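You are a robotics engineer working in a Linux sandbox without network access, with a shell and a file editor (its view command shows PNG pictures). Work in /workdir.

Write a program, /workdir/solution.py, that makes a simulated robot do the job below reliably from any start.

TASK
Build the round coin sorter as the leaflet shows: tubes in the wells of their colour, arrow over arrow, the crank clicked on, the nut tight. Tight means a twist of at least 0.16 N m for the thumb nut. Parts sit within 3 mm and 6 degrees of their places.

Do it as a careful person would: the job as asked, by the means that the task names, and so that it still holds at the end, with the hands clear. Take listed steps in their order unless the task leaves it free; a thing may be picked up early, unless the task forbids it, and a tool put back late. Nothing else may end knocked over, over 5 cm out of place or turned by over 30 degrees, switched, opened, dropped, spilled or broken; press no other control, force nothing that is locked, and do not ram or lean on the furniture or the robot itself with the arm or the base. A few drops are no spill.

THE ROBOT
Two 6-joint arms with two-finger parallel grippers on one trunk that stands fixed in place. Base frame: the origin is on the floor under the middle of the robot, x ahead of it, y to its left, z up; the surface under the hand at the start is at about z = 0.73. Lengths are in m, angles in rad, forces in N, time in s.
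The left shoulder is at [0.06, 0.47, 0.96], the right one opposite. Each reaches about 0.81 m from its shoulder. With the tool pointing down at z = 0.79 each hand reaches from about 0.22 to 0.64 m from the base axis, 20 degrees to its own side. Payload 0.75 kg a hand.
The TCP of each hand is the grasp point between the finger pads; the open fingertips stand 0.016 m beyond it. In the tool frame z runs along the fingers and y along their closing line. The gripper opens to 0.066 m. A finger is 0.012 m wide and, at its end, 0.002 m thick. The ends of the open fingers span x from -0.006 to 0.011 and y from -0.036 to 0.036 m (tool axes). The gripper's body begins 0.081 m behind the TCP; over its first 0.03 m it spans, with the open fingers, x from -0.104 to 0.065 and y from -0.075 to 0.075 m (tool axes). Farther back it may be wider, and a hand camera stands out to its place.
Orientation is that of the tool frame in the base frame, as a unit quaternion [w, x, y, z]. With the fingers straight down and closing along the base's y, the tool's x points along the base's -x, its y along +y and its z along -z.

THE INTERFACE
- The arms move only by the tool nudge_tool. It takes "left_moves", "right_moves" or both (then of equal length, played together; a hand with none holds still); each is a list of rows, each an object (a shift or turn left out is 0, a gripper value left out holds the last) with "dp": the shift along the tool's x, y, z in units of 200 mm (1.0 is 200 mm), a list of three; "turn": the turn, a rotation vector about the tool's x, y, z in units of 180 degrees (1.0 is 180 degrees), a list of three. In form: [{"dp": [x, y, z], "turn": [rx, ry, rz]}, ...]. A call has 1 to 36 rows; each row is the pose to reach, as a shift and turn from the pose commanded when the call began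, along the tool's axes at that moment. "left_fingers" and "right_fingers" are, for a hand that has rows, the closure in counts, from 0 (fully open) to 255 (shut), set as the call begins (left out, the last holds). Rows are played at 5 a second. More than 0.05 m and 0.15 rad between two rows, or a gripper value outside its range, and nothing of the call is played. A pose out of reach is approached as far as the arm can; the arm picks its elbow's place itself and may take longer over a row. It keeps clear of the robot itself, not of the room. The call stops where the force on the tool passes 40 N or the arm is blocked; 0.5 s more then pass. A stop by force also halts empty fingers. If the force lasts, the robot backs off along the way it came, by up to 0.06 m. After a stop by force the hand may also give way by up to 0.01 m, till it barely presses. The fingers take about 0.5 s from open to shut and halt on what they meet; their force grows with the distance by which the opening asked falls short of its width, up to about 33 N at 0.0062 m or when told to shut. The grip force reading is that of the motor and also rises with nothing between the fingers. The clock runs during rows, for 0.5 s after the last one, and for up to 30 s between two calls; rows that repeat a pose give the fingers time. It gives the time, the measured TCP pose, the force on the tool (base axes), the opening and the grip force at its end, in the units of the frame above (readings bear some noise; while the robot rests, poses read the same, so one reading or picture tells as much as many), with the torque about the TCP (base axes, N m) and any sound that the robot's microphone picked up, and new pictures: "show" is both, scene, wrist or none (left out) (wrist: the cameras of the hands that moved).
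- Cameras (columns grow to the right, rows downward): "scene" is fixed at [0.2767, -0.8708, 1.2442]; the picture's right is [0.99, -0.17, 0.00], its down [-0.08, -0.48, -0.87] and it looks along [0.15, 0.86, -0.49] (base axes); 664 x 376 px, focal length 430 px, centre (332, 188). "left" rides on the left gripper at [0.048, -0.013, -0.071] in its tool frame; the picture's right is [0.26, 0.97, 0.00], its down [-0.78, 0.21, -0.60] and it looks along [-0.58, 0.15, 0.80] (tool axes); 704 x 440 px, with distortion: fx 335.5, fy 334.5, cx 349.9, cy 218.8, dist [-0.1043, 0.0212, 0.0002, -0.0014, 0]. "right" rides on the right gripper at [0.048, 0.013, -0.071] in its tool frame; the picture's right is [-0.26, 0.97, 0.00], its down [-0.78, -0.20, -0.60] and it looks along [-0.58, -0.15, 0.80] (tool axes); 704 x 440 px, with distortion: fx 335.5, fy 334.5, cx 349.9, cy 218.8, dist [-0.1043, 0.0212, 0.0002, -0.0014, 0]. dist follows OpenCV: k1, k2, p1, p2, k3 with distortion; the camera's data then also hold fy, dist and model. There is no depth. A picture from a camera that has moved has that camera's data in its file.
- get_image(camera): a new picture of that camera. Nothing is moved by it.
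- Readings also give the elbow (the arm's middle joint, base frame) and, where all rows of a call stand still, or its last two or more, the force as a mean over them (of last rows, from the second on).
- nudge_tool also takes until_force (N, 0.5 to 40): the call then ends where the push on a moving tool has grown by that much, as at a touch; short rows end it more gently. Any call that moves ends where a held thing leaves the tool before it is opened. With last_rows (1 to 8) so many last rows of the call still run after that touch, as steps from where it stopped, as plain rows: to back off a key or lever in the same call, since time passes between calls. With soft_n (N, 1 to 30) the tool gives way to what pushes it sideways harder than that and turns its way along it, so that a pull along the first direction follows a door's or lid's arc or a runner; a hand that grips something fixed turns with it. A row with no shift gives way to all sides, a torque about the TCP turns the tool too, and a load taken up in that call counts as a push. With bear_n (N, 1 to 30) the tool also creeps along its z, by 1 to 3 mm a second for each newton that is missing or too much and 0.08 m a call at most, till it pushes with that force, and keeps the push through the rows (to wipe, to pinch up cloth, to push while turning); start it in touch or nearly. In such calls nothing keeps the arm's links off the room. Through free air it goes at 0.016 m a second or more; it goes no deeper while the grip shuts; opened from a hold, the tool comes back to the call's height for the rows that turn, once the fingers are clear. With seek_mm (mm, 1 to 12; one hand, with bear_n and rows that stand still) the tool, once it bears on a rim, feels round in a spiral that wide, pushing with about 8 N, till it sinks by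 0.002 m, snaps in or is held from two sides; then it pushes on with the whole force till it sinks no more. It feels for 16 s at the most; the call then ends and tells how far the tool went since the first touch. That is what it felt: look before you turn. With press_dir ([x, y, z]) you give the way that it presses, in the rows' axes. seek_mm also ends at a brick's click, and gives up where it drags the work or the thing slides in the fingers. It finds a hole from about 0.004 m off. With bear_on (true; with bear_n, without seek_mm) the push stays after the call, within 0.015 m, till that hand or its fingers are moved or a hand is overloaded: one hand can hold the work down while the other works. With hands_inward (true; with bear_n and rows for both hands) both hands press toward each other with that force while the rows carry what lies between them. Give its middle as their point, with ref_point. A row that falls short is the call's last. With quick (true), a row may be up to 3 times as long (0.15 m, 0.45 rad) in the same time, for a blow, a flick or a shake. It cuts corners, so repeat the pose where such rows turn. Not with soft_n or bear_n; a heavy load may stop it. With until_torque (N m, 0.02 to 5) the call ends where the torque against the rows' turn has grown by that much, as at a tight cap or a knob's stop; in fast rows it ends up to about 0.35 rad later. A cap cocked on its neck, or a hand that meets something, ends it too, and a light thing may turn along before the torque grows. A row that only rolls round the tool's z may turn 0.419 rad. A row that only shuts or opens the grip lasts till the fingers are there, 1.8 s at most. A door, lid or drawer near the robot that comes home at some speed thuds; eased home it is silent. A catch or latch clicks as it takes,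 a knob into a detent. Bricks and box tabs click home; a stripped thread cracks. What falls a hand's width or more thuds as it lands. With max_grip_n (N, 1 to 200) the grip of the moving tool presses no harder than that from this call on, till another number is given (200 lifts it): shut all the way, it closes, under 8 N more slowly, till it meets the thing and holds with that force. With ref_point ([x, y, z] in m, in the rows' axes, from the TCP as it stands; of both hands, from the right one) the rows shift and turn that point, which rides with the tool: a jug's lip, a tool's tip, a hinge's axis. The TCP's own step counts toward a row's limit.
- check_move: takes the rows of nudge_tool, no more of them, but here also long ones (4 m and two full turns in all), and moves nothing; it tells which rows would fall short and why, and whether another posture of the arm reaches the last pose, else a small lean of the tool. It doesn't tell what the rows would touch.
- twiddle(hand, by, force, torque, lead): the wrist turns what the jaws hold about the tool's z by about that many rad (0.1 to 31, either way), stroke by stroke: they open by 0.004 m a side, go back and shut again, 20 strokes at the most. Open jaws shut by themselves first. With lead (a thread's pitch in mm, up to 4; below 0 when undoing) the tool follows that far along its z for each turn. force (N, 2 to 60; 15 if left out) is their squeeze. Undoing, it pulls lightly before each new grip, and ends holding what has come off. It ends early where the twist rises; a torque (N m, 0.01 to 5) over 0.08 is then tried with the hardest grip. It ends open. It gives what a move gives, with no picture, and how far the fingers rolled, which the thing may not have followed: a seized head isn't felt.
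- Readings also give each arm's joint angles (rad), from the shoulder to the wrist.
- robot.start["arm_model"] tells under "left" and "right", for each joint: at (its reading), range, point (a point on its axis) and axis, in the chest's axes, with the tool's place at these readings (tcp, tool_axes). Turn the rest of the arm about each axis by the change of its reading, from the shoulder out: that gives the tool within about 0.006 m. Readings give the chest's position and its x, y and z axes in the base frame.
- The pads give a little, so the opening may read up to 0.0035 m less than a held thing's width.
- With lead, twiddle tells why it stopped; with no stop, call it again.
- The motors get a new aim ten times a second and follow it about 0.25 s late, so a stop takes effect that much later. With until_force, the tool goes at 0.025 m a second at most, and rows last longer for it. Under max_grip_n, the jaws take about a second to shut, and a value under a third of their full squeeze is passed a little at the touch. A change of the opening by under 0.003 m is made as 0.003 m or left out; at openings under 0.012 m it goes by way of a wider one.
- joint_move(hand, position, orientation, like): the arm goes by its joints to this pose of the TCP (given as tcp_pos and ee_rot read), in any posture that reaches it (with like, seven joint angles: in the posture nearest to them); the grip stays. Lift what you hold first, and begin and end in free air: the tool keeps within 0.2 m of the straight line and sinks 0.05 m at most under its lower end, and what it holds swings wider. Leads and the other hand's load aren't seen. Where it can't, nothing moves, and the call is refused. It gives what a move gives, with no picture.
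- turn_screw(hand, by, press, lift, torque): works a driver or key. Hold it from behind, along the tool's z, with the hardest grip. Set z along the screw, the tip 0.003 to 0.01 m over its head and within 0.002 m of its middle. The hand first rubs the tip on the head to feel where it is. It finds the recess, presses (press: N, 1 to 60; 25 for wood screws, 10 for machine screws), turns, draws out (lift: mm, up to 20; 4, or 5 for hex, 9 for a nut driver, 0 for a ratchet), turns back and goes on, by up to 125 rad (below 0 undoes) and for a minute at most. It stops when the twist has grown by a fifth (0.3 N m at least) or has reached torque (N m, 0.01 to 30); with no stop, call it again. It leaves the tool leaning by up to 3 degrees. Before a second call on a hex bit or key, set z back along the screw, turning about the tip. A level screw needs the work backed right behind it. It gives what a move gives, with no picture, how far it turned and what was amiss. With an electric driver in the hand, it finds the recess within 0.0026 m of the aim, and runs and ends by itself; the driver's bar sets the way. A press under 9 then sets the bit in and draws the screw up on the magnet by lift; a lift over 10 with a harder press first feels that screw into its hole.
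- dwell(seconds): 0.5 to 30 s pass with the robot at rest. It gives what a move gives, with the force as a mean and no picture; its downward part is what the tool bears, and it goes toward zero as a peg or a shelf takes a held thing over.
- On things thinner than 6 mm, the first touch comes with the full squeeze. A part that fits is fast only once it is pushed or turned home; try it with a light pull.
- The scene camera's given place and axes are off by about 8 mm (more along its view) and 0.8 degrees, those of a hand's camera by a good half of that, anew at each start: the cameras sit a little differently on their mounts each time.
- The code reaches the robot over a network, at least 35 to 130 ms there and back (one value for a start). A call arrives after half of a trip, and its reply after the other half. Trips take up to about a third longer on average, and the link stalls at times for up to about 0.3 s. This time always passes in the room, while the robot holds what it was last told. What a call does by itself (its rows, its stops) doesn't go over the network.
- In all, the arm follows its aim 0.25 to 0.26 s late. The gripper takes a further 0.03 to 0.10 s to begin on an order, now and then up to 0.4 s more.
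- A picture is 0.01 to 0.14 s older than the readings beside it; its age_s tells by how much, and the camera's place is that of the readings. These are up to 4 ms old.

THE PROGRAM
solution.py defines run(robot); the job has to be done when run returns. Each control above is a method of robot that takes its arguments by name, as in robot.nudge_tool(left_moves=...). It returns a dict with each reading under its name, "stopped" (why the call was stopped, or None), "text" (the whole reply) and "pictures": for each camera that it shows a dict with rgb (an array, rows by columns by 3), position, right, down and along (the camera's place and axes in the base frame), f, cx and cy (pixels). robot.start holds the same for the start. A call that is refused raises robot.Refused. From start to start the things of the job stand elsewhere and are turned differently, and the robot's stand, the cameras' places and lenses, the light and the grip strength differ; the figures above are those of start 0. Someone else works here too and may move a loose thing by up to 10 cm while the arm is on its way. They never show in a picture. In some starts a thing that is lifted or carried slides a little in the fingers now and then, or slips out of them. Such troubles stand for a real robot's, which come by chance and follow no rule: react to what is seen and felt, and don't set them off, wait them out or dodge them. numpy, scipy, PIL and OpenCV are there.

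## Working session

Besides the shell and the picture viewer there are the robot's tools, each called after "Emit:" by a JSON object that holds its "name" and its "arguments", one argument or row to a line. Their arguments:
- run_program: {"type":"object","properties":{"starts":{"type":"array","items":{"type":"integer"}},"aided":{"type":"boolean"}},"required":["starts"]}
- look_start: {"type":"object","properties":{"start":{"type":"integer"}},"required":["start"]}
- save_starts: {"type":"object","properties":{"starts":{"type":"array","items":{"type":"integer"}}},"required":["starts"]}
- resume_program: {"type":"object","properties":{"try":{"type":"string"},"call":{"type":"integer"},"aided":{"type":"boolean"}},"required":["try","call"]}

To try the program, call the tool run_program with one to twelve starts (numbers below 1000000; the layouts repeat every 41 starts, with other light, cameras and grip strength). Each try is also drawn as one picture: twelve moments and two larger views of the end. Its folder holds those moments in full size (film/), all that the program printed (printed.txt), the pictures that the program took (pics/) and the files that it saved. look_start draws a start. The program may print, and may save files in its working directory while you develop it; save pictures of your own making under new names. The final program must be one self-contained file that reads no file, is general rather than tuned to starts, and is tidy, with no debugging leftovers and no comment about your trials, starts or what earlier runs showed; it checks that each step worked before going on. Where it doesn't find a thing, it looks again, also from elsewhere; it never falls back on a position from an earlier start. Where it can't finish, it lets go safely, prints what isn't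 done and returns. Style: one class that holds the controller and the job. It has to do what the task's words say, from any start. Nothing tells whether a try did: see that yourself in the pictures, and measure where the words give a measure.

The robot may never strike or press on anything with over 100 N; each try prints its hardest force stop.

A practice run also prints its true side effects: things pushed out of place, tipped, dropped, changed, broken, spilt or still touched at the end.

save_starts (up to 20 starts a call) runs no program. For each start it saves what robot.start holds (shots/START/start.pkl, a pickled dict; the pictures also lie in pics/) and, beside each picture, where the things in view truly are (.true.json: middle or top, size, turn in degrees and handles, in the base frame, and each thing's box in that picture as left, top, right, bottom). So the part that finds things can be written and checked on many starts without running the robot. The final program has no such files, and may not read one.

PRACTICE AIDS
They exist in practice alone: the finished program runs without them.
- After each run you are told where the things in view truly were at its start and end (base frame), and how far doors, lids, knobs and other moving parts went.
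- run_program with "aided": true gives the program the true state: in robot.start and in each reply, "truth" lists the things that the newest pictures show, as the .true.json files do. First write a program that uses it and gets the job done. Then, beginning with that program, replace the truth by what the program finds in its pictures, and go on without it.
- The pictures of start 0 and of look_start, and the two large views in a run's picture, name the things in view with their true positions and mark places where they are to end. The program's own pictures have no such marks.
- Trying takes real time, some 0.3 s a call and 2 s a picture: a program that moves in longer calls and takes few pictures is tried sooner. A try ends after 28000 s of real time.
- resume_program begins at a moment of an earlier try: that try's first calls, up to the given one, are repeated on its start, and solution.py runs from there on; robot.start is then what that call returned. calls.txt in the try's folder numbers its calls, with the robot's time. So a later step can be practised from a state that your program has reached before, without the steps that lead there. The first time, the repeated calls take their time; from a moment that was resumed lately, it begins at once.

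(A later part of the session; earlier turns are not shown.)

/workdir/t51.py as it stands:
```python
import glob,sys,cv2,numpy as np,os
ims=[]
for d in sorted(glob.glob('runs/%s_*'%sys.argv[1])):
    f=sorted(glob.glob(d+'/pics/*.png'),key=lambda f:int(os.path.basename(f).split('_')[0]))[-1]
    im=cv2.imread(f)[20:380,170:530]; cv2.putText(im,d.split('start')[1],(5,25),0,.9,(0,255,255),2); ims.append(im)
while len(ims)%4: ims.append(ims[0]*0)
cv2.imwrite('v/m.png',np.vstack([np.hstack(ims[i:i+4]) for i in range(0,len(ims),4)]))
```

View /workdir/v/m.png

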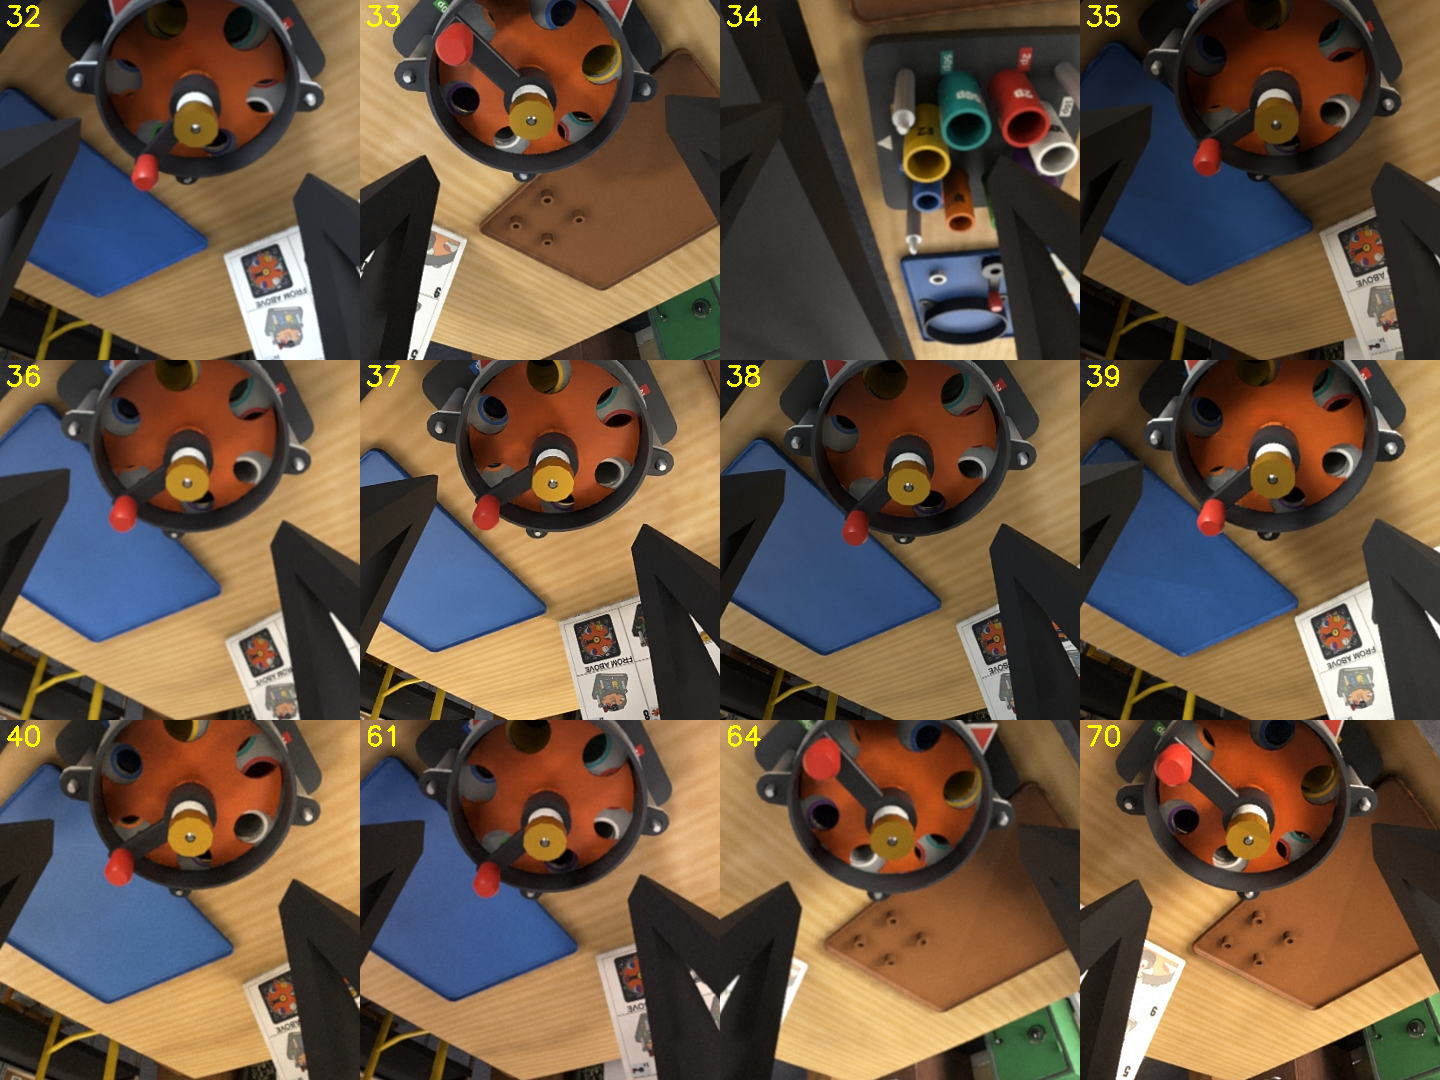

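Emit:
{"name": "run_program", "arguments": {
  "starts": [62,63,65,66,67,68,69,71,72,73,74,75],
  "aided": false
}}

```text
start 62: the program ran to its end; ended at 1005 s after 586 calls; force stops 0; side effects: none; picture: runs/060_start62/film.png
truly, at the start (base frame, m): round coin sorter base middle [0.393, -0.088, 0.741], turned -95.0 degrees; five pence tube middle [0.35, 0.278, 0.771], turned -90.0 degrees; one penny tube middle [0.27, 0.344, 0.771], turned -90.0 degrees; twenty pence tube middle [0.35, 0.146, 0.771], turned -90.0 degrees; one pound tube middle [0.27, 0.212, 0.771], turned -90.0 degrees; ten pence tube middle [0.35, 0.344, 0.771], turned -90.0 degrees; two pence tube middle [0.27, 0.278, 0.771], turned -90.0 degrees; fifty pence tube middle [0.27, 0.146, 0.771], turned -90.0 degrees; two pound tube middle [0.35, 0.212, 0.771], turned -90.0 degrees; pillar middle [0.455, 0.2, 0.78], turned -90.0 degrees; pillar middle [0.52, 0.2, 0.78], turned -90.0 degrees; pillar middle [0.455, 0.14, 0.78], turned -90.0 degrees; pillar middle [0.52, 0.14, 0.78], turned -90.0 degrees; gauge plate middle [0.472, -0.313, 0.766], turned -90.0 degrees; hopper ring middle [0.298, -0.414, 0.746], turned -90.0 degrees; coin wheel middle [0.49, 0.307, 0.747], turned -90.0 degrees
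truly, at the end (base frame, m): round coin sorter base middle [0.313, -0.001, 0.741], turned -94.0 degrees; five pence tube middle [0.266, -0.017, 0.773], turned -95.0 degrees; one penny tube middle [0.292, -0.047, 0.773], turned -95.0 degrees; twenty pence tube middle [0.332, -0.05, 0.773], turned -95.0 degrees; one pound tube middle [0.361, -0.024, 0.773], turned -94.0 degrees; ten pence tube middle [0.365, 0.015, 0.773], turned -92.0 degrees; two pence tube middle [0.339, 0.046, 0.773], turned -91.0 degrees; fifty pence tube middle [0.299, 0.049, 0.773], turned -94.0 degrees; two pound tube middle [0.269, 0.023, 0.773], turned -95.0 degrees; pillar middle [0.373, -0.067, 0.784], turned -81.0 degrees; pillar middle [0.249, -0.058, 0.784], turned -84.0 degrees; pillar middle [0.382, 0.056, 0.784], turned -103.0 degrees; pillar middle [0.258, 0.066, 0.784], turned -83.0 degrees; gauge plate middle [0.307, 0.0, 0.848], turned -94.0 degrees; hopper ring middle [0.315, -0.001, 0.832], turned -94.0 degrees; coin wheel middle [0.315, -0.001, 0.833], turned -89.0 degrees
The coin sorter is built, and its nut is tight at 0.27 N m.

start 63: the program ran to its end; ended at 1015 s after 568 calls; force stops 0; side effects: none; picture: runs/060_start63/film.png
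truly, at the start (base frame, m): round coin sorter base middle [0.504, -0.079, 0.741], turned -96.0 degrees; five pence tube middle [0.45, 0.278, 0.771], turned -90.0 degrees; one penny tube middle [0.37, 0.344, 0.771], turned -90.0 degrees; twenty pence tube middle [0.45, 0.146, 0.771], turned -90.0 degrees; one pound tube middle [0.37, 0.212, 0.771], turned -90.0 degrees; ten pence tube middle [0.45, 0.344, 0.771], turned -90.0 degrees; two pence tube middle [0.37, 0.278, 0.771], turned -90.0 degrees; fifty pence tube middle [0.37, 0.146, 0.771], turned -90.0 degrees; two pound tube middle [0.45, 0.212, 0.771], turned -90.0 degrees; pillar middle [0.555, 0.2, 0.78], turned -90.0 degrees; pillar middle [0.62, 0.2, 0.78], turned -90.0 degrees; pillar middle [0.555, 0.14, 0.78], turned -90.0 degrees; pillar middle [0.62, 0.14, 0.78], turned -90.0 degrees; gauge plate middle [0.563, -0.32, 0.766], turned -87.0 degrees; hopper ring middle [0.394, -0.43, 0.746], turned -87.0 degrees; coin wheel middle [0.59, 0.307, 0.747], turned -90.0 degrees
truly, at the end (base frame, m): round coin sorter base middle [0.412, -0.03, 0.741], turned -94.0 degrees; five pence tube middle [0.365, -0.047, 0.773], turned -92.0 degrees; one penny tube middle [0.391, -0.077, 0.773], turned -92.0 degrees; twenty pence tube middle [0.431, -0.08, 0.773], turned -94.0 degrees; one pound tube middle [0.461, -0.054, 0.773], turned -92.0 degrees; ten pence tube middle [0.464, -0.014, 0.773], turned -95.0 degrees; two pence tube middle [0.438, 0.017, 0.773], turned -95.0 degrees; fifty pence tube middle [0.398, 0.019, 0.773], turned -94.0 degrees; two pound tube middle [0.369, -0.007, 0.773], turned -92.0 degrees; pillar middle [0.472, -0.097, 0.784], turned -82.0 degrees; pillar middle [0.348, -0.087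, 0.784], turned -82.0 degrees; pillar middle [0.481, 0.027, 0.784], turned -94.0 degrees; pillar middle [0.358, 0.037, 0.784], turned -87.0 degrees; gauge plate middle [0.406, -0.029, 0.848], turned -94.0 degrees; hopper ring middle [0.415, -0.03, 0.832], turned -94.0 degrees; coin wheel middle [0.414, -0.029, 0.833], turned -97.0 degrees
The coin sorter is built, and its nut is tight at 0.24 N m.

start 65: the program ran to its end; ended at 1077 s after 598 calls; force stops 0; side effects: none; picture: runs/060_start65/film.png
truly, at the start (base frame, m): round coin sorter base middle [0.467, 0.133, 0.741], turned -89.0 degrees; five pence tube middle [0.4, 0.478, 0.771], turned -90.0 degrees; one penny tube middle [0.32, 0.544, 0.771], turned -90.0 degrees; twenty pence tube middle [0.4, 0.346, 0.771], turned -90.0 degrees; one pound tube middle [0.32, 0.412, 0.771], turned -90.0 degrees; ten pence tube middle [0.4, 0.544, 0.771], turned -90.0 degrees; two pence tube middle [0.32, 0.478, 0.771], turned -90.0 degrees; fifty pence tube middle [0.32, 0.346, 0.771], turned -90.0 degrees; two pound tube middle [0.4, 0.412, 0.771], turned -90.0 degrees; pillar middle [0.505, 0.4, 0.78], turned -90.0 degrees; pillar middle [0.57, 0.4, 0.78], turned -90.0 degrees; pillar middle [0.505, 0.34, 0.78], turned -90.0 degrees; pillar middle [0.57, 0.34, 0.78], turned -90.0 degrees; gauge plate middle [0.511, -0.107, 0.766], turned -89.0 degrees; hopper ring middle [0.338, -0.211, 0.746], turned -89.0 degrees; coin wheel middle [0.54, 0.507, 0.747], turned -90.0 degrees
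truly, at the end (base frame, m): round coin sorter base middle [0.356, 0.097, 0.741], turned -91.0 degrees; five pence tube middle [0.31, 0.078, 0.773], turned -91.0 degrees; one pound tube middle [0.406, 0.077, 0.773], turned -91.0 degrees; ten pence tube middle [0.406, 0.116, 0.773], turned -90.0 degrees; two pence tube middle [0.379, 0.144, 0.773], turned -92.0 degrees; fifty pence tube middle [0.339, 0.144, 0.773], turned -92.0 degrees; two pound tube middle [0.311, 0.117, 0.773], turned -90.0 degrees; pillar middle [0.42, 0.033, 0.784], turned -102.0 degrees; pillar middle [0.295, 0.035, 0.784], turned -78.0 degrees; pillar middle [0.422, 0.158, 0.784], turned -86.0 degrees; pillar middle [0.297, 0.16, 0.784], turned -89.0 degrees; gauge plate middle [0.35, 0.097, 0.848], turned -91.0 degrees; hopper ring middle [0.358, 0.097, 0.832], turned -91.0 degrees; coin wheel middle [0.359, 0.097, 0.833], turned -87.0 degrees; collar middle [0.359, 0.097, 0.859], turned -5.0 degrees; crank middle [0.36, 0.071, 0.859], turned -87.0 degrees
The coin sorter is built, and its nut is tight at 0.38 N m.

start 66: the program ran to its end; ended at 1110 s after 600 calls; force stops 0; side effects: none; picture: runs/060_start66/film.png
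truly, at the start (base frame, m): round coin sorter base middle [0.492, 0.064, 0.741], turned -107.0 degrees; five pence tube middle [0.45, 0.428, 0.771], turned -90.0 degrees; one penny tube middle [0.37, 0.494, 0.771], turned -90.0 degrees; twenty pence tube middle [0.45, 0.296, 0.771], turned -90.0 degrees; one pound tube middle [0.37, 0.362, 0.771], turned -90.0 degrees; ten pence tube middle [0.45, 0.494, 0.771], turned -90.0 degrees; two pence tube middle [0.37, 0.428, 0.771], turned -90.0 degrees; fifty pence tube middle [0.37, 0.296, 0.771], turned -90.0 degrees; two pound tube middle [0.45, 0.362, 0.771], turned -90.0 degrees; pillar middle [0.555, 0.35, 0.78], turned -90.0 degrees; pillar middle [0.62, 0.35, 0.78], turned -90.0 degrees; pillar middle [0.555, 0.29, 0.78], turned -90.0 degrees; pillar middle [0.62, 0.29, 0.78], turned -90.0 degrees; gauge plate middle [0.563, -0.194, 0.766], turned -90.0 degrees; hopper ring middle [0.39, -0.297, 0.746], turned -90.0 degrees; coin wheel middle [0.59, 0.457, 0.747], turned -90.0 degrees
truly, at the end (base frame, m): round coin sorter base middle [0.405, 0.031, 0.741], turned -91.0 degrees; five pence tube middle [0.359, 0.012, 0.773], turned -91.0 degrees; one penny tube middle [0.388, -0.016, 0.773], turned -91.0 degrees; twenty pence tube middle [0.426, -0.017, 0.773], turned -91.0 degrees; one pound tube middle [0.456, 0.011, 0.773], turned -91.0 degrees; ten pence tube middle [0.457, 0.05, 0.773], turned -91.0 degrees; two pence tube middle [0.428, 0.078, 0.773], turned -91.0 degrees; fifty pence tube middle [0.389, 0.079, 0.773], turned -91.0 degrees; two pound tube middle [0.36, 0.051, 0.773], turned -85.0 degrees; pillar middle [0.469, -0.032, 0.784], turned -81.0 degrees; pillar middle [0.344, -0.031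, 0.784], turned -85.0 degrees; pillar middle [0.47, 0.093, 0.784], turned -80.0 degrees; pillar middle [0.347, 0.094, 0.784], turned -102.0 degrees; gauge plate middle [0.4, 0.031, 0.848], turned -90.0 degrees; hopper ring middle [0.408, 0.031, 0.832], turned -90.0 degrees; coin wheel middle [0.408, 0.031, 0.833], turned -93.0 degrees
The coin sorter is built, and its nut is tight at 0.33 N m.

start 67: the program ran to its end; ended at 1054 s after 581 calls; force stops 0; side effects: none; picture: runs/060_start67/film.png
truly, at the start (base frame, m): round coin sorter base middle [0.485, 0.064, 0.741], turned -108.0 degrees; five pence tube middle [0.45, 0.428, 0.771], turned -90.0 degrees; one penny tube middle [0.37, 0.494, 0.771], turned -90.0 degrees; twenty pence tube middle [0.45, 0.296, 0.771], turned -90.0 degrees; one pound tube middle [0.37, 0.362, 0.771], turned -90.0 degrees; ten pence tube middle [0.45, 0.494, 0.771], turned -90.0 degrees; two pence tube middle [0.37, 0.428, 0.771], turned -90.0 degrees; fifty pence tube middle [0.37, 0.296, 0.771], turned -90.0 degrees; two pound tube middle [0.45, 0.362, 0.771], turned -90.0 degrees; pillar middle [0.555, 0.35, 0.78], turned -90.0 degrees; pillar middle [0.62, 0.35, 0.78], turned -90.0 degrees; pillar middle [0.555, 0.29, 0.78], turned -90.0 degrees; pillar middle [0.62, 0.29, 0.78], turned -90.0 degrees; gauge plate middle [0.567, -0.179, 0.766], turned -90.0 degrees; hopper ring middle [0.393, -0.282, 0.746], turned -90.0 degrees; coin wheel middle [0.59, 0.457, 0.747], turned -90.0 degrees
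truly, at the end (base frame, m): round coin sorter base middle [0.409, 0.029, 0.741], turned -93.0 degrees; five pence tube middle [0.362, 0.011, 0.773], turned -92.0 degrees; one penny tube middle [0.389, -0.018, 0.773], turned -94.0 degrees; twenty pence tube middle [0.429, -0.02, 0.773], turned -105.0 degrees; one pound tube middle [0.459, 0.007, 0.773], turned -91.0 degrees; ten pence tube middle [0.459, 0.047, 0.773], turned -93.0 degrees; two pence tube middle [0.433, 0.075, 0.773], turned -93.0 degrees; fifty pence tube middle [0.393, 0.077, 0.773], turned -95.0 degrees; two pound tube middle [0.364, 0.05, 0.773], turned -93.0 degrees; pillar middle [0.47, -0.036, 0.784], turned -82.0 degrees; pillar middle [0.346, -0.031, 0.784], turned -97.0 degrees; pillar middle [0.476, 0.087, 0.784], turned -104.0 degrees; pillar middle [0.351, 0.093, 0.784], turned -63.0 degrees; gauge plate middle [0.402, 0.03, 0.848], turned -93.0 degrees; hopper ring middle [0.41, 0.029, 0.832], turned -93.0 degrees; coin wheel middle [0.41, 0.03, 0.833], turned -98.0 degrees
The coin sorter is built, and its nut is tight at 0.35 N m.

start 68: the program ran to its end; ended at 1008 s after 581 calls; force stops 0; side effects: none; picture: runs/060_start68/film.png
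truly, at the start (base frame, m): round coin sorter base middle [0.387, -0.081, 0.741], turned -100.0 degrees; five pence tube middle [0.35, 0.278, 0.771], turned -90.0 degrees; one penny tube middle [0.27, 0.344, 0.771], turned -90.0 degrees; twenty pence tube middle [0.35, 0.146, 0.771], turned -90.0 degrees; one pound tube middle [0.27, 0.212, 0.771], turned -90.0 degrees; ten pence tube middle [0.35, 0.344, 0.771], turned -90.0 degrees; two pence tube middle [0.27, 0.278, 0.771], turned -90.0 degrees; fifty pence tube middle [0.27, 0.146, 0.771], turned -90.0 degrees; two pound tube middle [0.35, 0.212, 0.771], turned -90.0 degrees; pillar middle [0.455, 0.2, 0.78], turned -90.0 degrees; pillar middle [0.52, 0.2, 0.78], turned -90.0 degrees; pillar middle [0.455, 0.14, 0.78], turned -90.0 degrees; pillar middle [0.52, 0.14, 0.78], turned -90.0 degrees; gauge plate middle [0.477, -0.293, 0.766], turned -90.0 degrees; hopper ring middle [0.304, -0.396, 0.746], turned -90.0 degrees; coin wheel middle [0.49, 0.307, 0.747], turned -90.0 degrees
truly, at the end (base frame, m): round coin sorter base middle [0.316, 0.0, 0.741], turned -96.0 degrees; five pence tube middle [0.268, -0.015, 0.773], turned -97.0 degrees; twenty pence tube middle [0.334, -0.051, 0.773], turned -96.0 degrees; one pound tube middle [0.365, -0.025, 0.773], turned -98.0 degrees; ten pence tube middle [0.369, 0.015, 0.773], turned -95.0 degrees; two pence tube middle [0.343, 0.045, 0.773], turned -94.0 degrees; fifty pence tube middle [0.303, 0.049, 0.773], turned -96.0 degrees; two pound tube middle [0.273, 0.024, 0.773], turned -97.0 degrees; pillar middle [0.375, -0.068, 0.784], turned -83.0 degrees; pillar middle [0.251, -0.056, 0.784], turned -82.0 degrees; pillar middle [0.387, 0.056, 0.784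], turned -102.0 degrees; pillar middle [0.263, 0.068, 0.784], turned -85.0 degrees; gauge plate middle [0.31, 0.0, 0.848], turned -96.0 degrees; hopper ring middle [0.319, 0.0, 0.832], turned -96.0 degrees; coin wheel middle [0.318, 0.0, 0.833], turned -98.0 degrees; crank middle [0.314, -0.026, 0.859], turned -99.0 degrees
The coin sorter is built, and its nut is tight at 0.37 N m.

start 69: the program ran to its end; ended at 1014 s after 579 calls; force stops 0; side effects: none; picture: runs/060_start69/film.png
truly, at the start (base frame, m): round coin sorter base middle [0.503, 0.06, 0.741], turned -99.0 degrees; five pence tube middle [0.45, 0.428, 0.771], turned -90.0 degrees; one penny tube middle [0.37, 0.494, 0.771], turned -90.0 degrees; twenty pence tube middle [0.45, 0.296, 0.771], turned -90.0 degrees; one pound tube middle [0.37, 0.362, 0.771], turned -90.0 degrees; ten pence tube middle [0.45, 0.494, 0.771], turned -90.0 degrees; two pence tube middle [0.37, 0.428, 0.771], turned -90.0 degrees; fifty pence tube middle [0.37, 0.296, 0.771], turned -90.0 degrees; two pound tube middle [0.45, 0.362, 0.771], turned -90.0 degrees; pillar middle [0.555, 0.35, 0.78], turned -90.0 degrees; pillar middle [0.62, 0.35, 0.78], turned -90.0 degrees; pillar middle [0.555, 0.29, 0.78], turned -90.0 degrees; pillar middle [0.62, 0.29, 0.78], turned -90.0 degrees; gauge plate middle [0.576, -0.175, 0.766], turned -90.0 degrees; hopper ring middle [0.403, -0.278, 0.746], turned -90.0 degrees; coin wheel middle [0.59, 0.457, 0.747], turned -90.0 degrees
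truly, at the end (base frame, m): round coin sorter base middle [0.42, 0.045, 0.741], turned -91.0 degrees; five pence tube middle [0.374, 0.026, 0.773], turned -91.0 degrees; one penny tube middle [0.402, -0.003, 0.773], turned -93.0 degrees; twenty pence tube middle [0.442, -0.003, 0.773], turned -92.0 degrees; one pound tube middle [0.47, 0.024, 0.773], turned -94.0 degrees; ten pence tube middle [0.471, 0.065, 0.773], turned -92.0 degrees; two pence tube middle [0.443, 0.093, 0.773], turned -92.0 degrees; fifty pence tube middle [0.404, 0.093, 0.773], turned -92.0 degrees; two pound tube middle [0.374, 0.066, 0.773], turned -91.0 degrees; pillar middle [0.484, -0.018, 0.784], turned -123.0 degrees; pillar middle [0.36, -0.017, 0.784], turned -79.0 degrees; pillar middle [0.485, 0.107, 0.784], turned -78.0 degrees; pillar middle [0.361, 0.108, 0.784], turned -80.0 degrees; gauge plate middle [0.415, 0.045, 0.848], turned -90.0 degrees; hopper ring middle [0.423, 0.045, 0.832], turned -90.0 degrees; coin wheel middle [0.423, 0.045, 0.833], turned -93.0 degrees
The coin sorter is built, and its nut is tight at 0.30 N m.

start 71: the program ran to its end; ended at 991 s after 563 calls; force stops 0; side effects: none; picture: runs/060_start71/film.png
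truly, at the start (base frame, m): round coin sorter base middle [0.491, -0.044, 0.741], turned -87.0 degrees; five pence tube middle [0.45, 0.328, 0.771], turned -90.0 degrees; one penny tube middle [0.37, 0.394, 0.771], turned -90.0 degrees; twenty pence tube middle [0.45, 0.196, 0.771], turned -90.0 degrees; one pound tube middle [0.37, 0.262, 0.771], turned -90.0 degrees; ten pence tube middle [0.45, 0.394, 0.771], turned -90.0 degrees; two pence tube middle [0.37, 0.328, 0.771], turned -90.0 degrees; fifty pence tube middle [0.37, 0.196, 0.771], turned -90.0 degrees; two pound tube middle [0.45, 0.262, 0.771], turned -90.0 degrees; pillar middle [0.555, 0.25, 0.78], turned -90.0 degrees; pillar middle [0.62, 0.25, 0.78], turned -90.0 degrees; pillar middle [0.555, 0.19, 0.78], turned -90.0 degrees; pillar middle [0.62, 0.19, 0.78], turned -90.0 degrees; gauge plate middle [0.565, -0.276, 0.766], turned -90.0 degrees; hopper ring middle [0.393, -0.379, 0.746], turned -90.0 degrees; coin wheel middle [0.59, 0.357, 0.747], turned -90.0 degrees
truly, at the end (base frame, m): round coin sorter base middle [0.404, 0.032, 0.741], turned -93.0 degrees; five pence tube middle [0.357, 0.014, 0.773], turned -92.0 degrees; one penny tube middle [0.385, -0.015, 0.773], turned -93.0 degrees; twenty pence tube middle [0.424, -0.017, 0.773], turned -93.0 degrees; one pound tube middle [0.454, 0.009, 0.773], turned -91.0 degrees; ten pence tube middle [0.455, 0.05, 0.773], turned -93.0 degrees; two pence tube middle [0.428, 0.078, 0.773], turned -93.0 degrees; fifty pence tube middle [0.388, 0.081, 0.773], turned -93.0 degrees; two pound tube middle [0.359, 0.053, 0.773], turned -92.0 degrees; pillar middle [0.466, -0.033, 0.784], turned -104.0 degrees; pillar middle [0.341, -0.028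, 0.784], turned -126.0 degrees; pillar middle [0.472, 0.091, 0.784], turned -83.0 degrees; pillar middle [0.347, 0.096, 0.784], turned -103.0 degrees; gauge plate middle [0.398, 0.032, 0.848], turned -93.0 degrees; hopper ring middle [0.406, 0.032, 0.832], turned -93.0 degrees; coin wheel middle [0.406, 0.032, 0.833], turned -98.0 degrees
The coin sorter is built, and its nut is tight at 0.26 N m.

start 72: the program ran to its end; ended at 148 s after 72 calls; force stops 0; side effects: none; picture: runs/060_start72/film.png
truly, at the start (base frame, m): round coin sorter base middle [0.574, -0.01, 0.741], turned -90.0 degrees; five pence tube middle [0.5, 0.328, 0.771], turned -90.0 degrees; one penny tube middle [0.42, 0.394, 0.771], turned -90.0 degrees; twenty pence tube middle [0.5, 0.196, 0.771], turned -90.0 degrees; one pound tube middle [0.42, 0.262, 0.771], turned -90.0 degrees; ten pence tube middle [0.5, 0.394, 0.771], turned -90.0 degrees; two pence tube middle [0.42, 0.328, 0.771], turned -90.0 degrees; fifty pence tube middle [0.42, 0.196, 0.771], turned -90.0 degrees; two pound tube middle [0.5, 0.262, 0.771], turned -90.0 degrees; pillar middle [0.605, 0.25, 0.78], turned -90.0 degrees; pillar middle [0.67, 0.25, 0.78], turned -90.0 degrees; pillar middle [0.605, 0.19, 0.78], turned -90.0 degrees; pillar middle [0.67, 0.19, 0.78], turned -90.0 degrees; gauge plate middle [0.608, -0.246, 0.766], turned -90.0 degrees; hopper ring middle [0.434, -0.347, 0.746], turned -90.0 degrees; coin wheel middle [0.64, 0.357, 0.747], turned -90.0 degrees
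truly, at the end (base frame, m): round coin sorter base middle [0.655, 0.044, 0.741], turned -88.0 degrees; five pence tube middle [0.5, 0.328, 0.771], turned -90.0 degrees; one penny tube middle [0.42, 0.394, 0.771], turned -90.0 degrees; twenty pence tube middle [0.5, 0.196, 0.771], turned -90.0 degrees; one pound tube middle [0.42, 0.262, 0.771], turned -90.0 degrees; ten pence tube middle [0.5, 0.394, 0.771], turned -90.0 degrees; two pence tube middle [0.42, 0.328, 0.771], turned -90.0 degrees; fifty pence tube middle [0.42, 0.196, 0.771], turned -90.0 degrees; two pound tube middle [0.5, 0.262, 0.771], turned -90.0 degrees; pillar middle [0.605, 0.25, 0.78], turned -90.0 degrees; pillar middle [0.67, 0.25, 0.78], turned -90.0 degrees; pillar middle [0.605, 0.19, 0.78], turned -90.0 degrees; pillar middle [0.67, 0.19, 0.78], turned -90.0 degrees; gauge plate middle [0.608, -0.246, 0.766], turned -90.0 degrees; hopper ring middle [0.434, -0.347, 0.746], turned -90.0 degrees; coin wheel middle [0.64, 0.357, 0.747], turned -90.0 degrees
Not done: the left arm was stopped on its way. Parts not in place: purple tube, green tube, orange tube, blue tube, yellow tube, teal tube, red tube, white tube, first pillar, second pillar, third pillar, fourth pillar, gauge plate, hopper ring, coin wheel, crank, collar, thumb nut.

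start 73: the program ran to its end; ended at 1019 s after 553 calls; force stops 0; side effects: none; picture: runs/060_start73/film.png
truly, at the start (base frame, m): round coin sorter base middle [0.458, 0.019, 0.741], turned -101.0 degrees; five pence tube middle [0.4, 0.378, 0.771], turned -90.0 degrees; one penny tube middle [0.32, 0.444, 0.771], turned -90.0 degrees; twenty pence tube middle [0.4, 0.246, 0.771], turned -90.0 degrees; one pound tube middle [0.32, 0.312, 0.771], turned -90.0 degrees; ten pence tube middle [0.4, 0.444, 0.771], turned -90.0 degrees; two pence tube middle [0.32, 0.378, 0.771], turned -90.0 degrees; fifty pence tube middle [0.32, 0.246, 0.771], turned -90.0 degrees; two pound tube middle [0.4, 0.312, 0.771], turned -90.0 degrees; pillar middle [0.505, 0.3, 0.78], turned -90.0 degrees; pillar middle [0.57, 0.3, 0.78], turned -90.0 degrees; pillar middle [0.505, 0.24, 0.78], turned -90.0 degrees; pillar middle [0.57, 0.24, 0.78], turned -90.0 degrees; gauge plate middle [0.514, -0.241, 0.766], turned -90.0 degrees; hopper ring middle [0.341, -0.344, 0.746], turned -90.0 degrees; coin wheel middle [0.54, 0.407, 0.747], turned -90.0 degrees
truly, at the end (base frame, m): round coin sorter base middle [0.354, 0.021, 0.741], turned -89.0 degrees; five pence tube middle [0.309, 0.001, 0.773], turned -89.0 degrees; one penny tube middle [0.337, -0.027, 0.773], turned -91.0 degrees; twenty pence tube middle [0.377, -0.027, 0.773], turned -91.0 degrees; one pound tube middle [0.405, 0.002, 0.773], turned -89.0 degrees; ten pence tube middle [0.404, 0.042, 0.773], turned -91.0 degrees; two pence tube middle [0.376, 0.07, 0.773], turned -91.0 degrees; fifty pence tube middle [0.336, 0.07, 0.773], turned -90.0 degrees; two pound tube middle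 [0.309, 0.041, 0.773], turned -89.0 degrees; pillar middle [0.42, -0.04, 0.784], turned -78.0 degrees; pillar middle [0.295, -0.042, 0.784], turned -102.0 degrees; pillar middle [0.418, 0.084, 0.784], turned -102.0 degrees; pillar middle [0.293, 0.082, 0.784], turned -77.0 degrees; gauge plate middle [0.348, 0.021, 0.848], turned -90.0 degrees; hopper ring middle [0.356, 0.021, 0.832], turned -90.0 degrees; coin wheel middle [0.356, 0.022, 0.833], turned -87.0 degrees
The coin sorter is built, and its nut is tight at 0.29 N m.

start 74: the program ran to its end; ended at 931 s after 544 calls; force stops 0; side effects: none; picture: runs/060_start74/film.png
truly, at the start (base frame, m): round coin sorter base middle [0.46, -0.073, 0.741], turned -98.0 degrees; five pence tube middle [0.4, 0.278, 0.771], turned -90.0 degrees; one penny tube middle [0.32, 0.344, 0.771], turned -90.0 degrees; twenty pence tube middle [0.4, 0.146, 0.771], turned -90.0 degrees; one pound tube middle [0.32, 0.212, 0.771], turned -90.0 degrees; ten pence tube middle [0.4, 0.344, 0.771], turned -90.0 degrees; two pence tube middle [0.32, 0.278, 0.771], turned -90.0 degrees; fifty pence tube middle [0.32, 0.146, 0.771], turned -90.0 degrees; two pound tube middle [0.4, 0.212, 0.771], turned -90.0 degrees; pillar middle [0.505, 0.2, 0.78], turned -90.0 degrees; pillar middle [0.57, 0.2, 0.78], turned -90.0 degrees; pillar middle [0.505, 0.14, 0.78], turned -90.0 degrees; pillar middle [0.57, 0.14, 0.78], turned -90.0 degrees; gauge plate middle [0.521, -0.291, 0.766], turned -88.0 degrees; hopper ring middle [0.351, -0.398, 0.746], turned -88.0 degrees; coin wheel middle [0.54, 0.307, 0.747], turned -90.0 degrees
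truly, at the end (base frame, m): round coin sorter base middle [0.368, -0.006, 0.741], turned -96.0 degrees; five pence tube middle [0.32, -0.021, 0.773], turned -95.0 degrees; one penny tube middle [0.345, -0.051, 0.773], turned -95.0 degrees; twenty pence tube middle [0.384, -0.056, 0.773], turned -96.0 degrees; one pound tube middle [0.415, -0.031, 0.773], turned -97.0 degrees; ten pence tube middle [0.42, 0.009, 0.773], turned -96.0 degrees; two pence tube middle [0.395, 0.04, 0.773], turned -96.0 degrees; fifty pence tube middle [0.355, 0.044, 0.773], turned -97.0 degrees; two pound tube middle [0.324, 0.019, 0.773], turned -99.0 degrees; pillar middle [0.425, -0.074, 0.784], turned -86.0 degrees; pillar middle [0.301, -0.06, 0.784], turned -85.0 degrees; pillar middle [0.439, 0.049, 0.784], turned -84.0 degrees; pillar middle [0.315, 0.063, 0.784], turned -84.0 degrees; gauge plate middle [0.362, -0.006, 0.848], turned -96.0 degrees; hopper ring middle [0.37, -0.006, 0.832], turned -96.0 degrees; coin wheel middle [0.371, -0.007, 0.833], turned -91.0 degrees
The coin sorter is built, and its nut is tight at 0.29 N m.

start 75: the program ran to its end; ended at 1040 s after 605 calls; force stops 0; side effects: none; picture: runs/060_start75/film.png
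truly, at the start (base frame, m): round coin sorter base middle [0.39, -0.079, 0.741], turned -87.0 degrees; five pence tube middle [0.35, 0.278, 0.771], turned -90.0 degrees; one penny tube middle [0.27, 0.344, 0.771], turned -90.0 degrees; twenty pence tube middle [0.35, 0.146, 0.771], turned -90.0 degrees; one pound tube middle [0.27, 0.212, 0.771], turned -90.0 degrees; ten pence tube middle [0.35, 0.344, 0.771], turned -90.0 degrees; two pence tube middle [0.27, 0.278, 0.771], turned -90.0 degrees; fifty pence tube middle [0.27, 0.146, 0.771], turned -90.0 degrees; two pound tube middle [0.35, 0.212, 0.771], turned -90.0 degrees; pillar middle [0.455, 0.2, 0.78], turned -90.0 degrees; pillar middle [0.52, 0.2, 0.78], turned -90.0 degrees; pillar middle [0.455, 0.14, 0.78], turned -90.0 degrees; pillar middle [0.52, 0.14, 0.78], turned -90.0 degrees; gauge plate middle [0.465, -0.282, 0.766], turned -89.0 degrees; hopper ring middle [0.293, -0.386, 0.746], turned -89.0 degrees; coin wheel middle [0.49, 0.307, 0.747], turned -90.0 degrees
truly, at the end (base frame, m): round coin sorter base middle [0.319, -0.008, 0.741], turned -93.0 degrees; five pence tube middle [0.272, -0.025, 0.773], turned -95.0 degrees; twenty pence tube middle [0.338, -0.057, 0.773], turned -93.0 degrees; one pound tube middle [0.368, -0.031, 0.773], turned -95.0 degrees; ten pence tube middle [0.371, 0.008, 0.773], turned -93.0 degrees; two pence tube middle [0.344, 0.039, 0.773], turned -93.0 degrees; fifty pence tube middle [0.305, 0.041, 0.773], turned -93.0 degrees; two pound tube middle [0.275, 0.014, 0.773], turned -95.0 degrees; pillar middle [0.38, -0.074, 0.784], turned -81.0 degrees; pillar middle [0.256, -0.067, 0.784], turned -69.0 degrees; pillar middle [0.388, 0.05, 0.784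], turned -111.0 degrees; pillar middle [0.264, 0.058, 0.784], turned -60.0 degrees; gauge plate middle [0.313, -0.008, 0.848], turned -93.0 degrees; hopper ring middle [0.322, -0.009, 0.832], turned -94.0 degrees; coin wheel middle [0.322, -0.009, 0.833], turned -87.0 degrees; collar middle [0.322, -0.009, 0.859], turned -84.0 degrees
The coin sorter is built, and its nut is tight at 0.31 N m.
```

```bash
cd /workdir && python3 t51.py 060; ls runs/060_start72 runs/060_start72/pics; cut -c1-260 runs/060_start72/calls.txt | tail -45
```

```text
runs/060_start72:
calls.txt
film
film.png
pics
printed.txt
solution.py

runs/060_start72/pics:
000_left.json
000_left.png
000_right.json
000_right.png
000_scene.json
000_scene.png
006_right.json
006_right.png
008_right.json
008_right.png
011_right.json
011_right.png
013_right.json
013_right.png
016_right.json
016_right.png
020_left.json
020_left.png
023_left.json
023_left.png
025_left.json
025_left.png
028_left.json
028_left.png
030_left.json
030_left.png
033_left.json
033_left.png
035_left.json
035_left.png
038_left.json
038_left.png
040_left.json
040_left.png
043_left.json
043_left.png
045_left.json
045_left.png
048_left.json
048_left.png
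050_left.json
050_left.png
054_right.json
054_right.png
057_right.json
057_right.png
059_right.json
059_right.png
062_right.json
062_right.png
064_right.json
064_right.png
079_right.json
079_right.png
083_left.json
083_left.png
28 59.9 s get_image
29 64.3 s nudge_tool
30 64.3 s get_image
31 66.5 s nudge_tool
32 66.6 s get_image
33 69.8 s nudge_tool
34 69.9 s get_image
35 72.6 s nudge_tool
36 72.7 s get_image
37 76.7 s nudge_tool
38 76.7 s get_image
39 79.7 s nudge_tool
40 79.7 s get_image
41 82.5 s nudge_tool
42 84.5 s nudge_tool
43 84.5 s get_image
44 90.4 s nudge_tool
45 90.5 s get_image
46 94.7 s nudge_tool
47 94.8 s get_image
48 97.5 s nudge_tool
49 97.5 s get_image
50 102.2 s nudge_tool
51 102.2 s get_image
52 104.1 s nudge_tool
53 105.5 s nudge_tool
54 107.0 s nudge_tool
55 108.0 s nudge_tool
56 109.0 s nudge_tool
57 110.0 s nudge_tool
58 111.0 s nudge_tool
59 112.4 s nudge_tool
60 113.8 s nudge_tool
61 115.5 s nudge_tool
62 118.2 s nudge_tool
63 118.2 s get_image
64 123.9 s nudge_tool
65 128.1 s nudge_tool
66 128.2 s get_image
67 136.4 s nudge_tool
68 137.6 s nudge_tool
69 138.4 s joint_move
70 141.2 s nudge_tool
71 142.0 s joint_move
72 148.2 s nudge_tool
```

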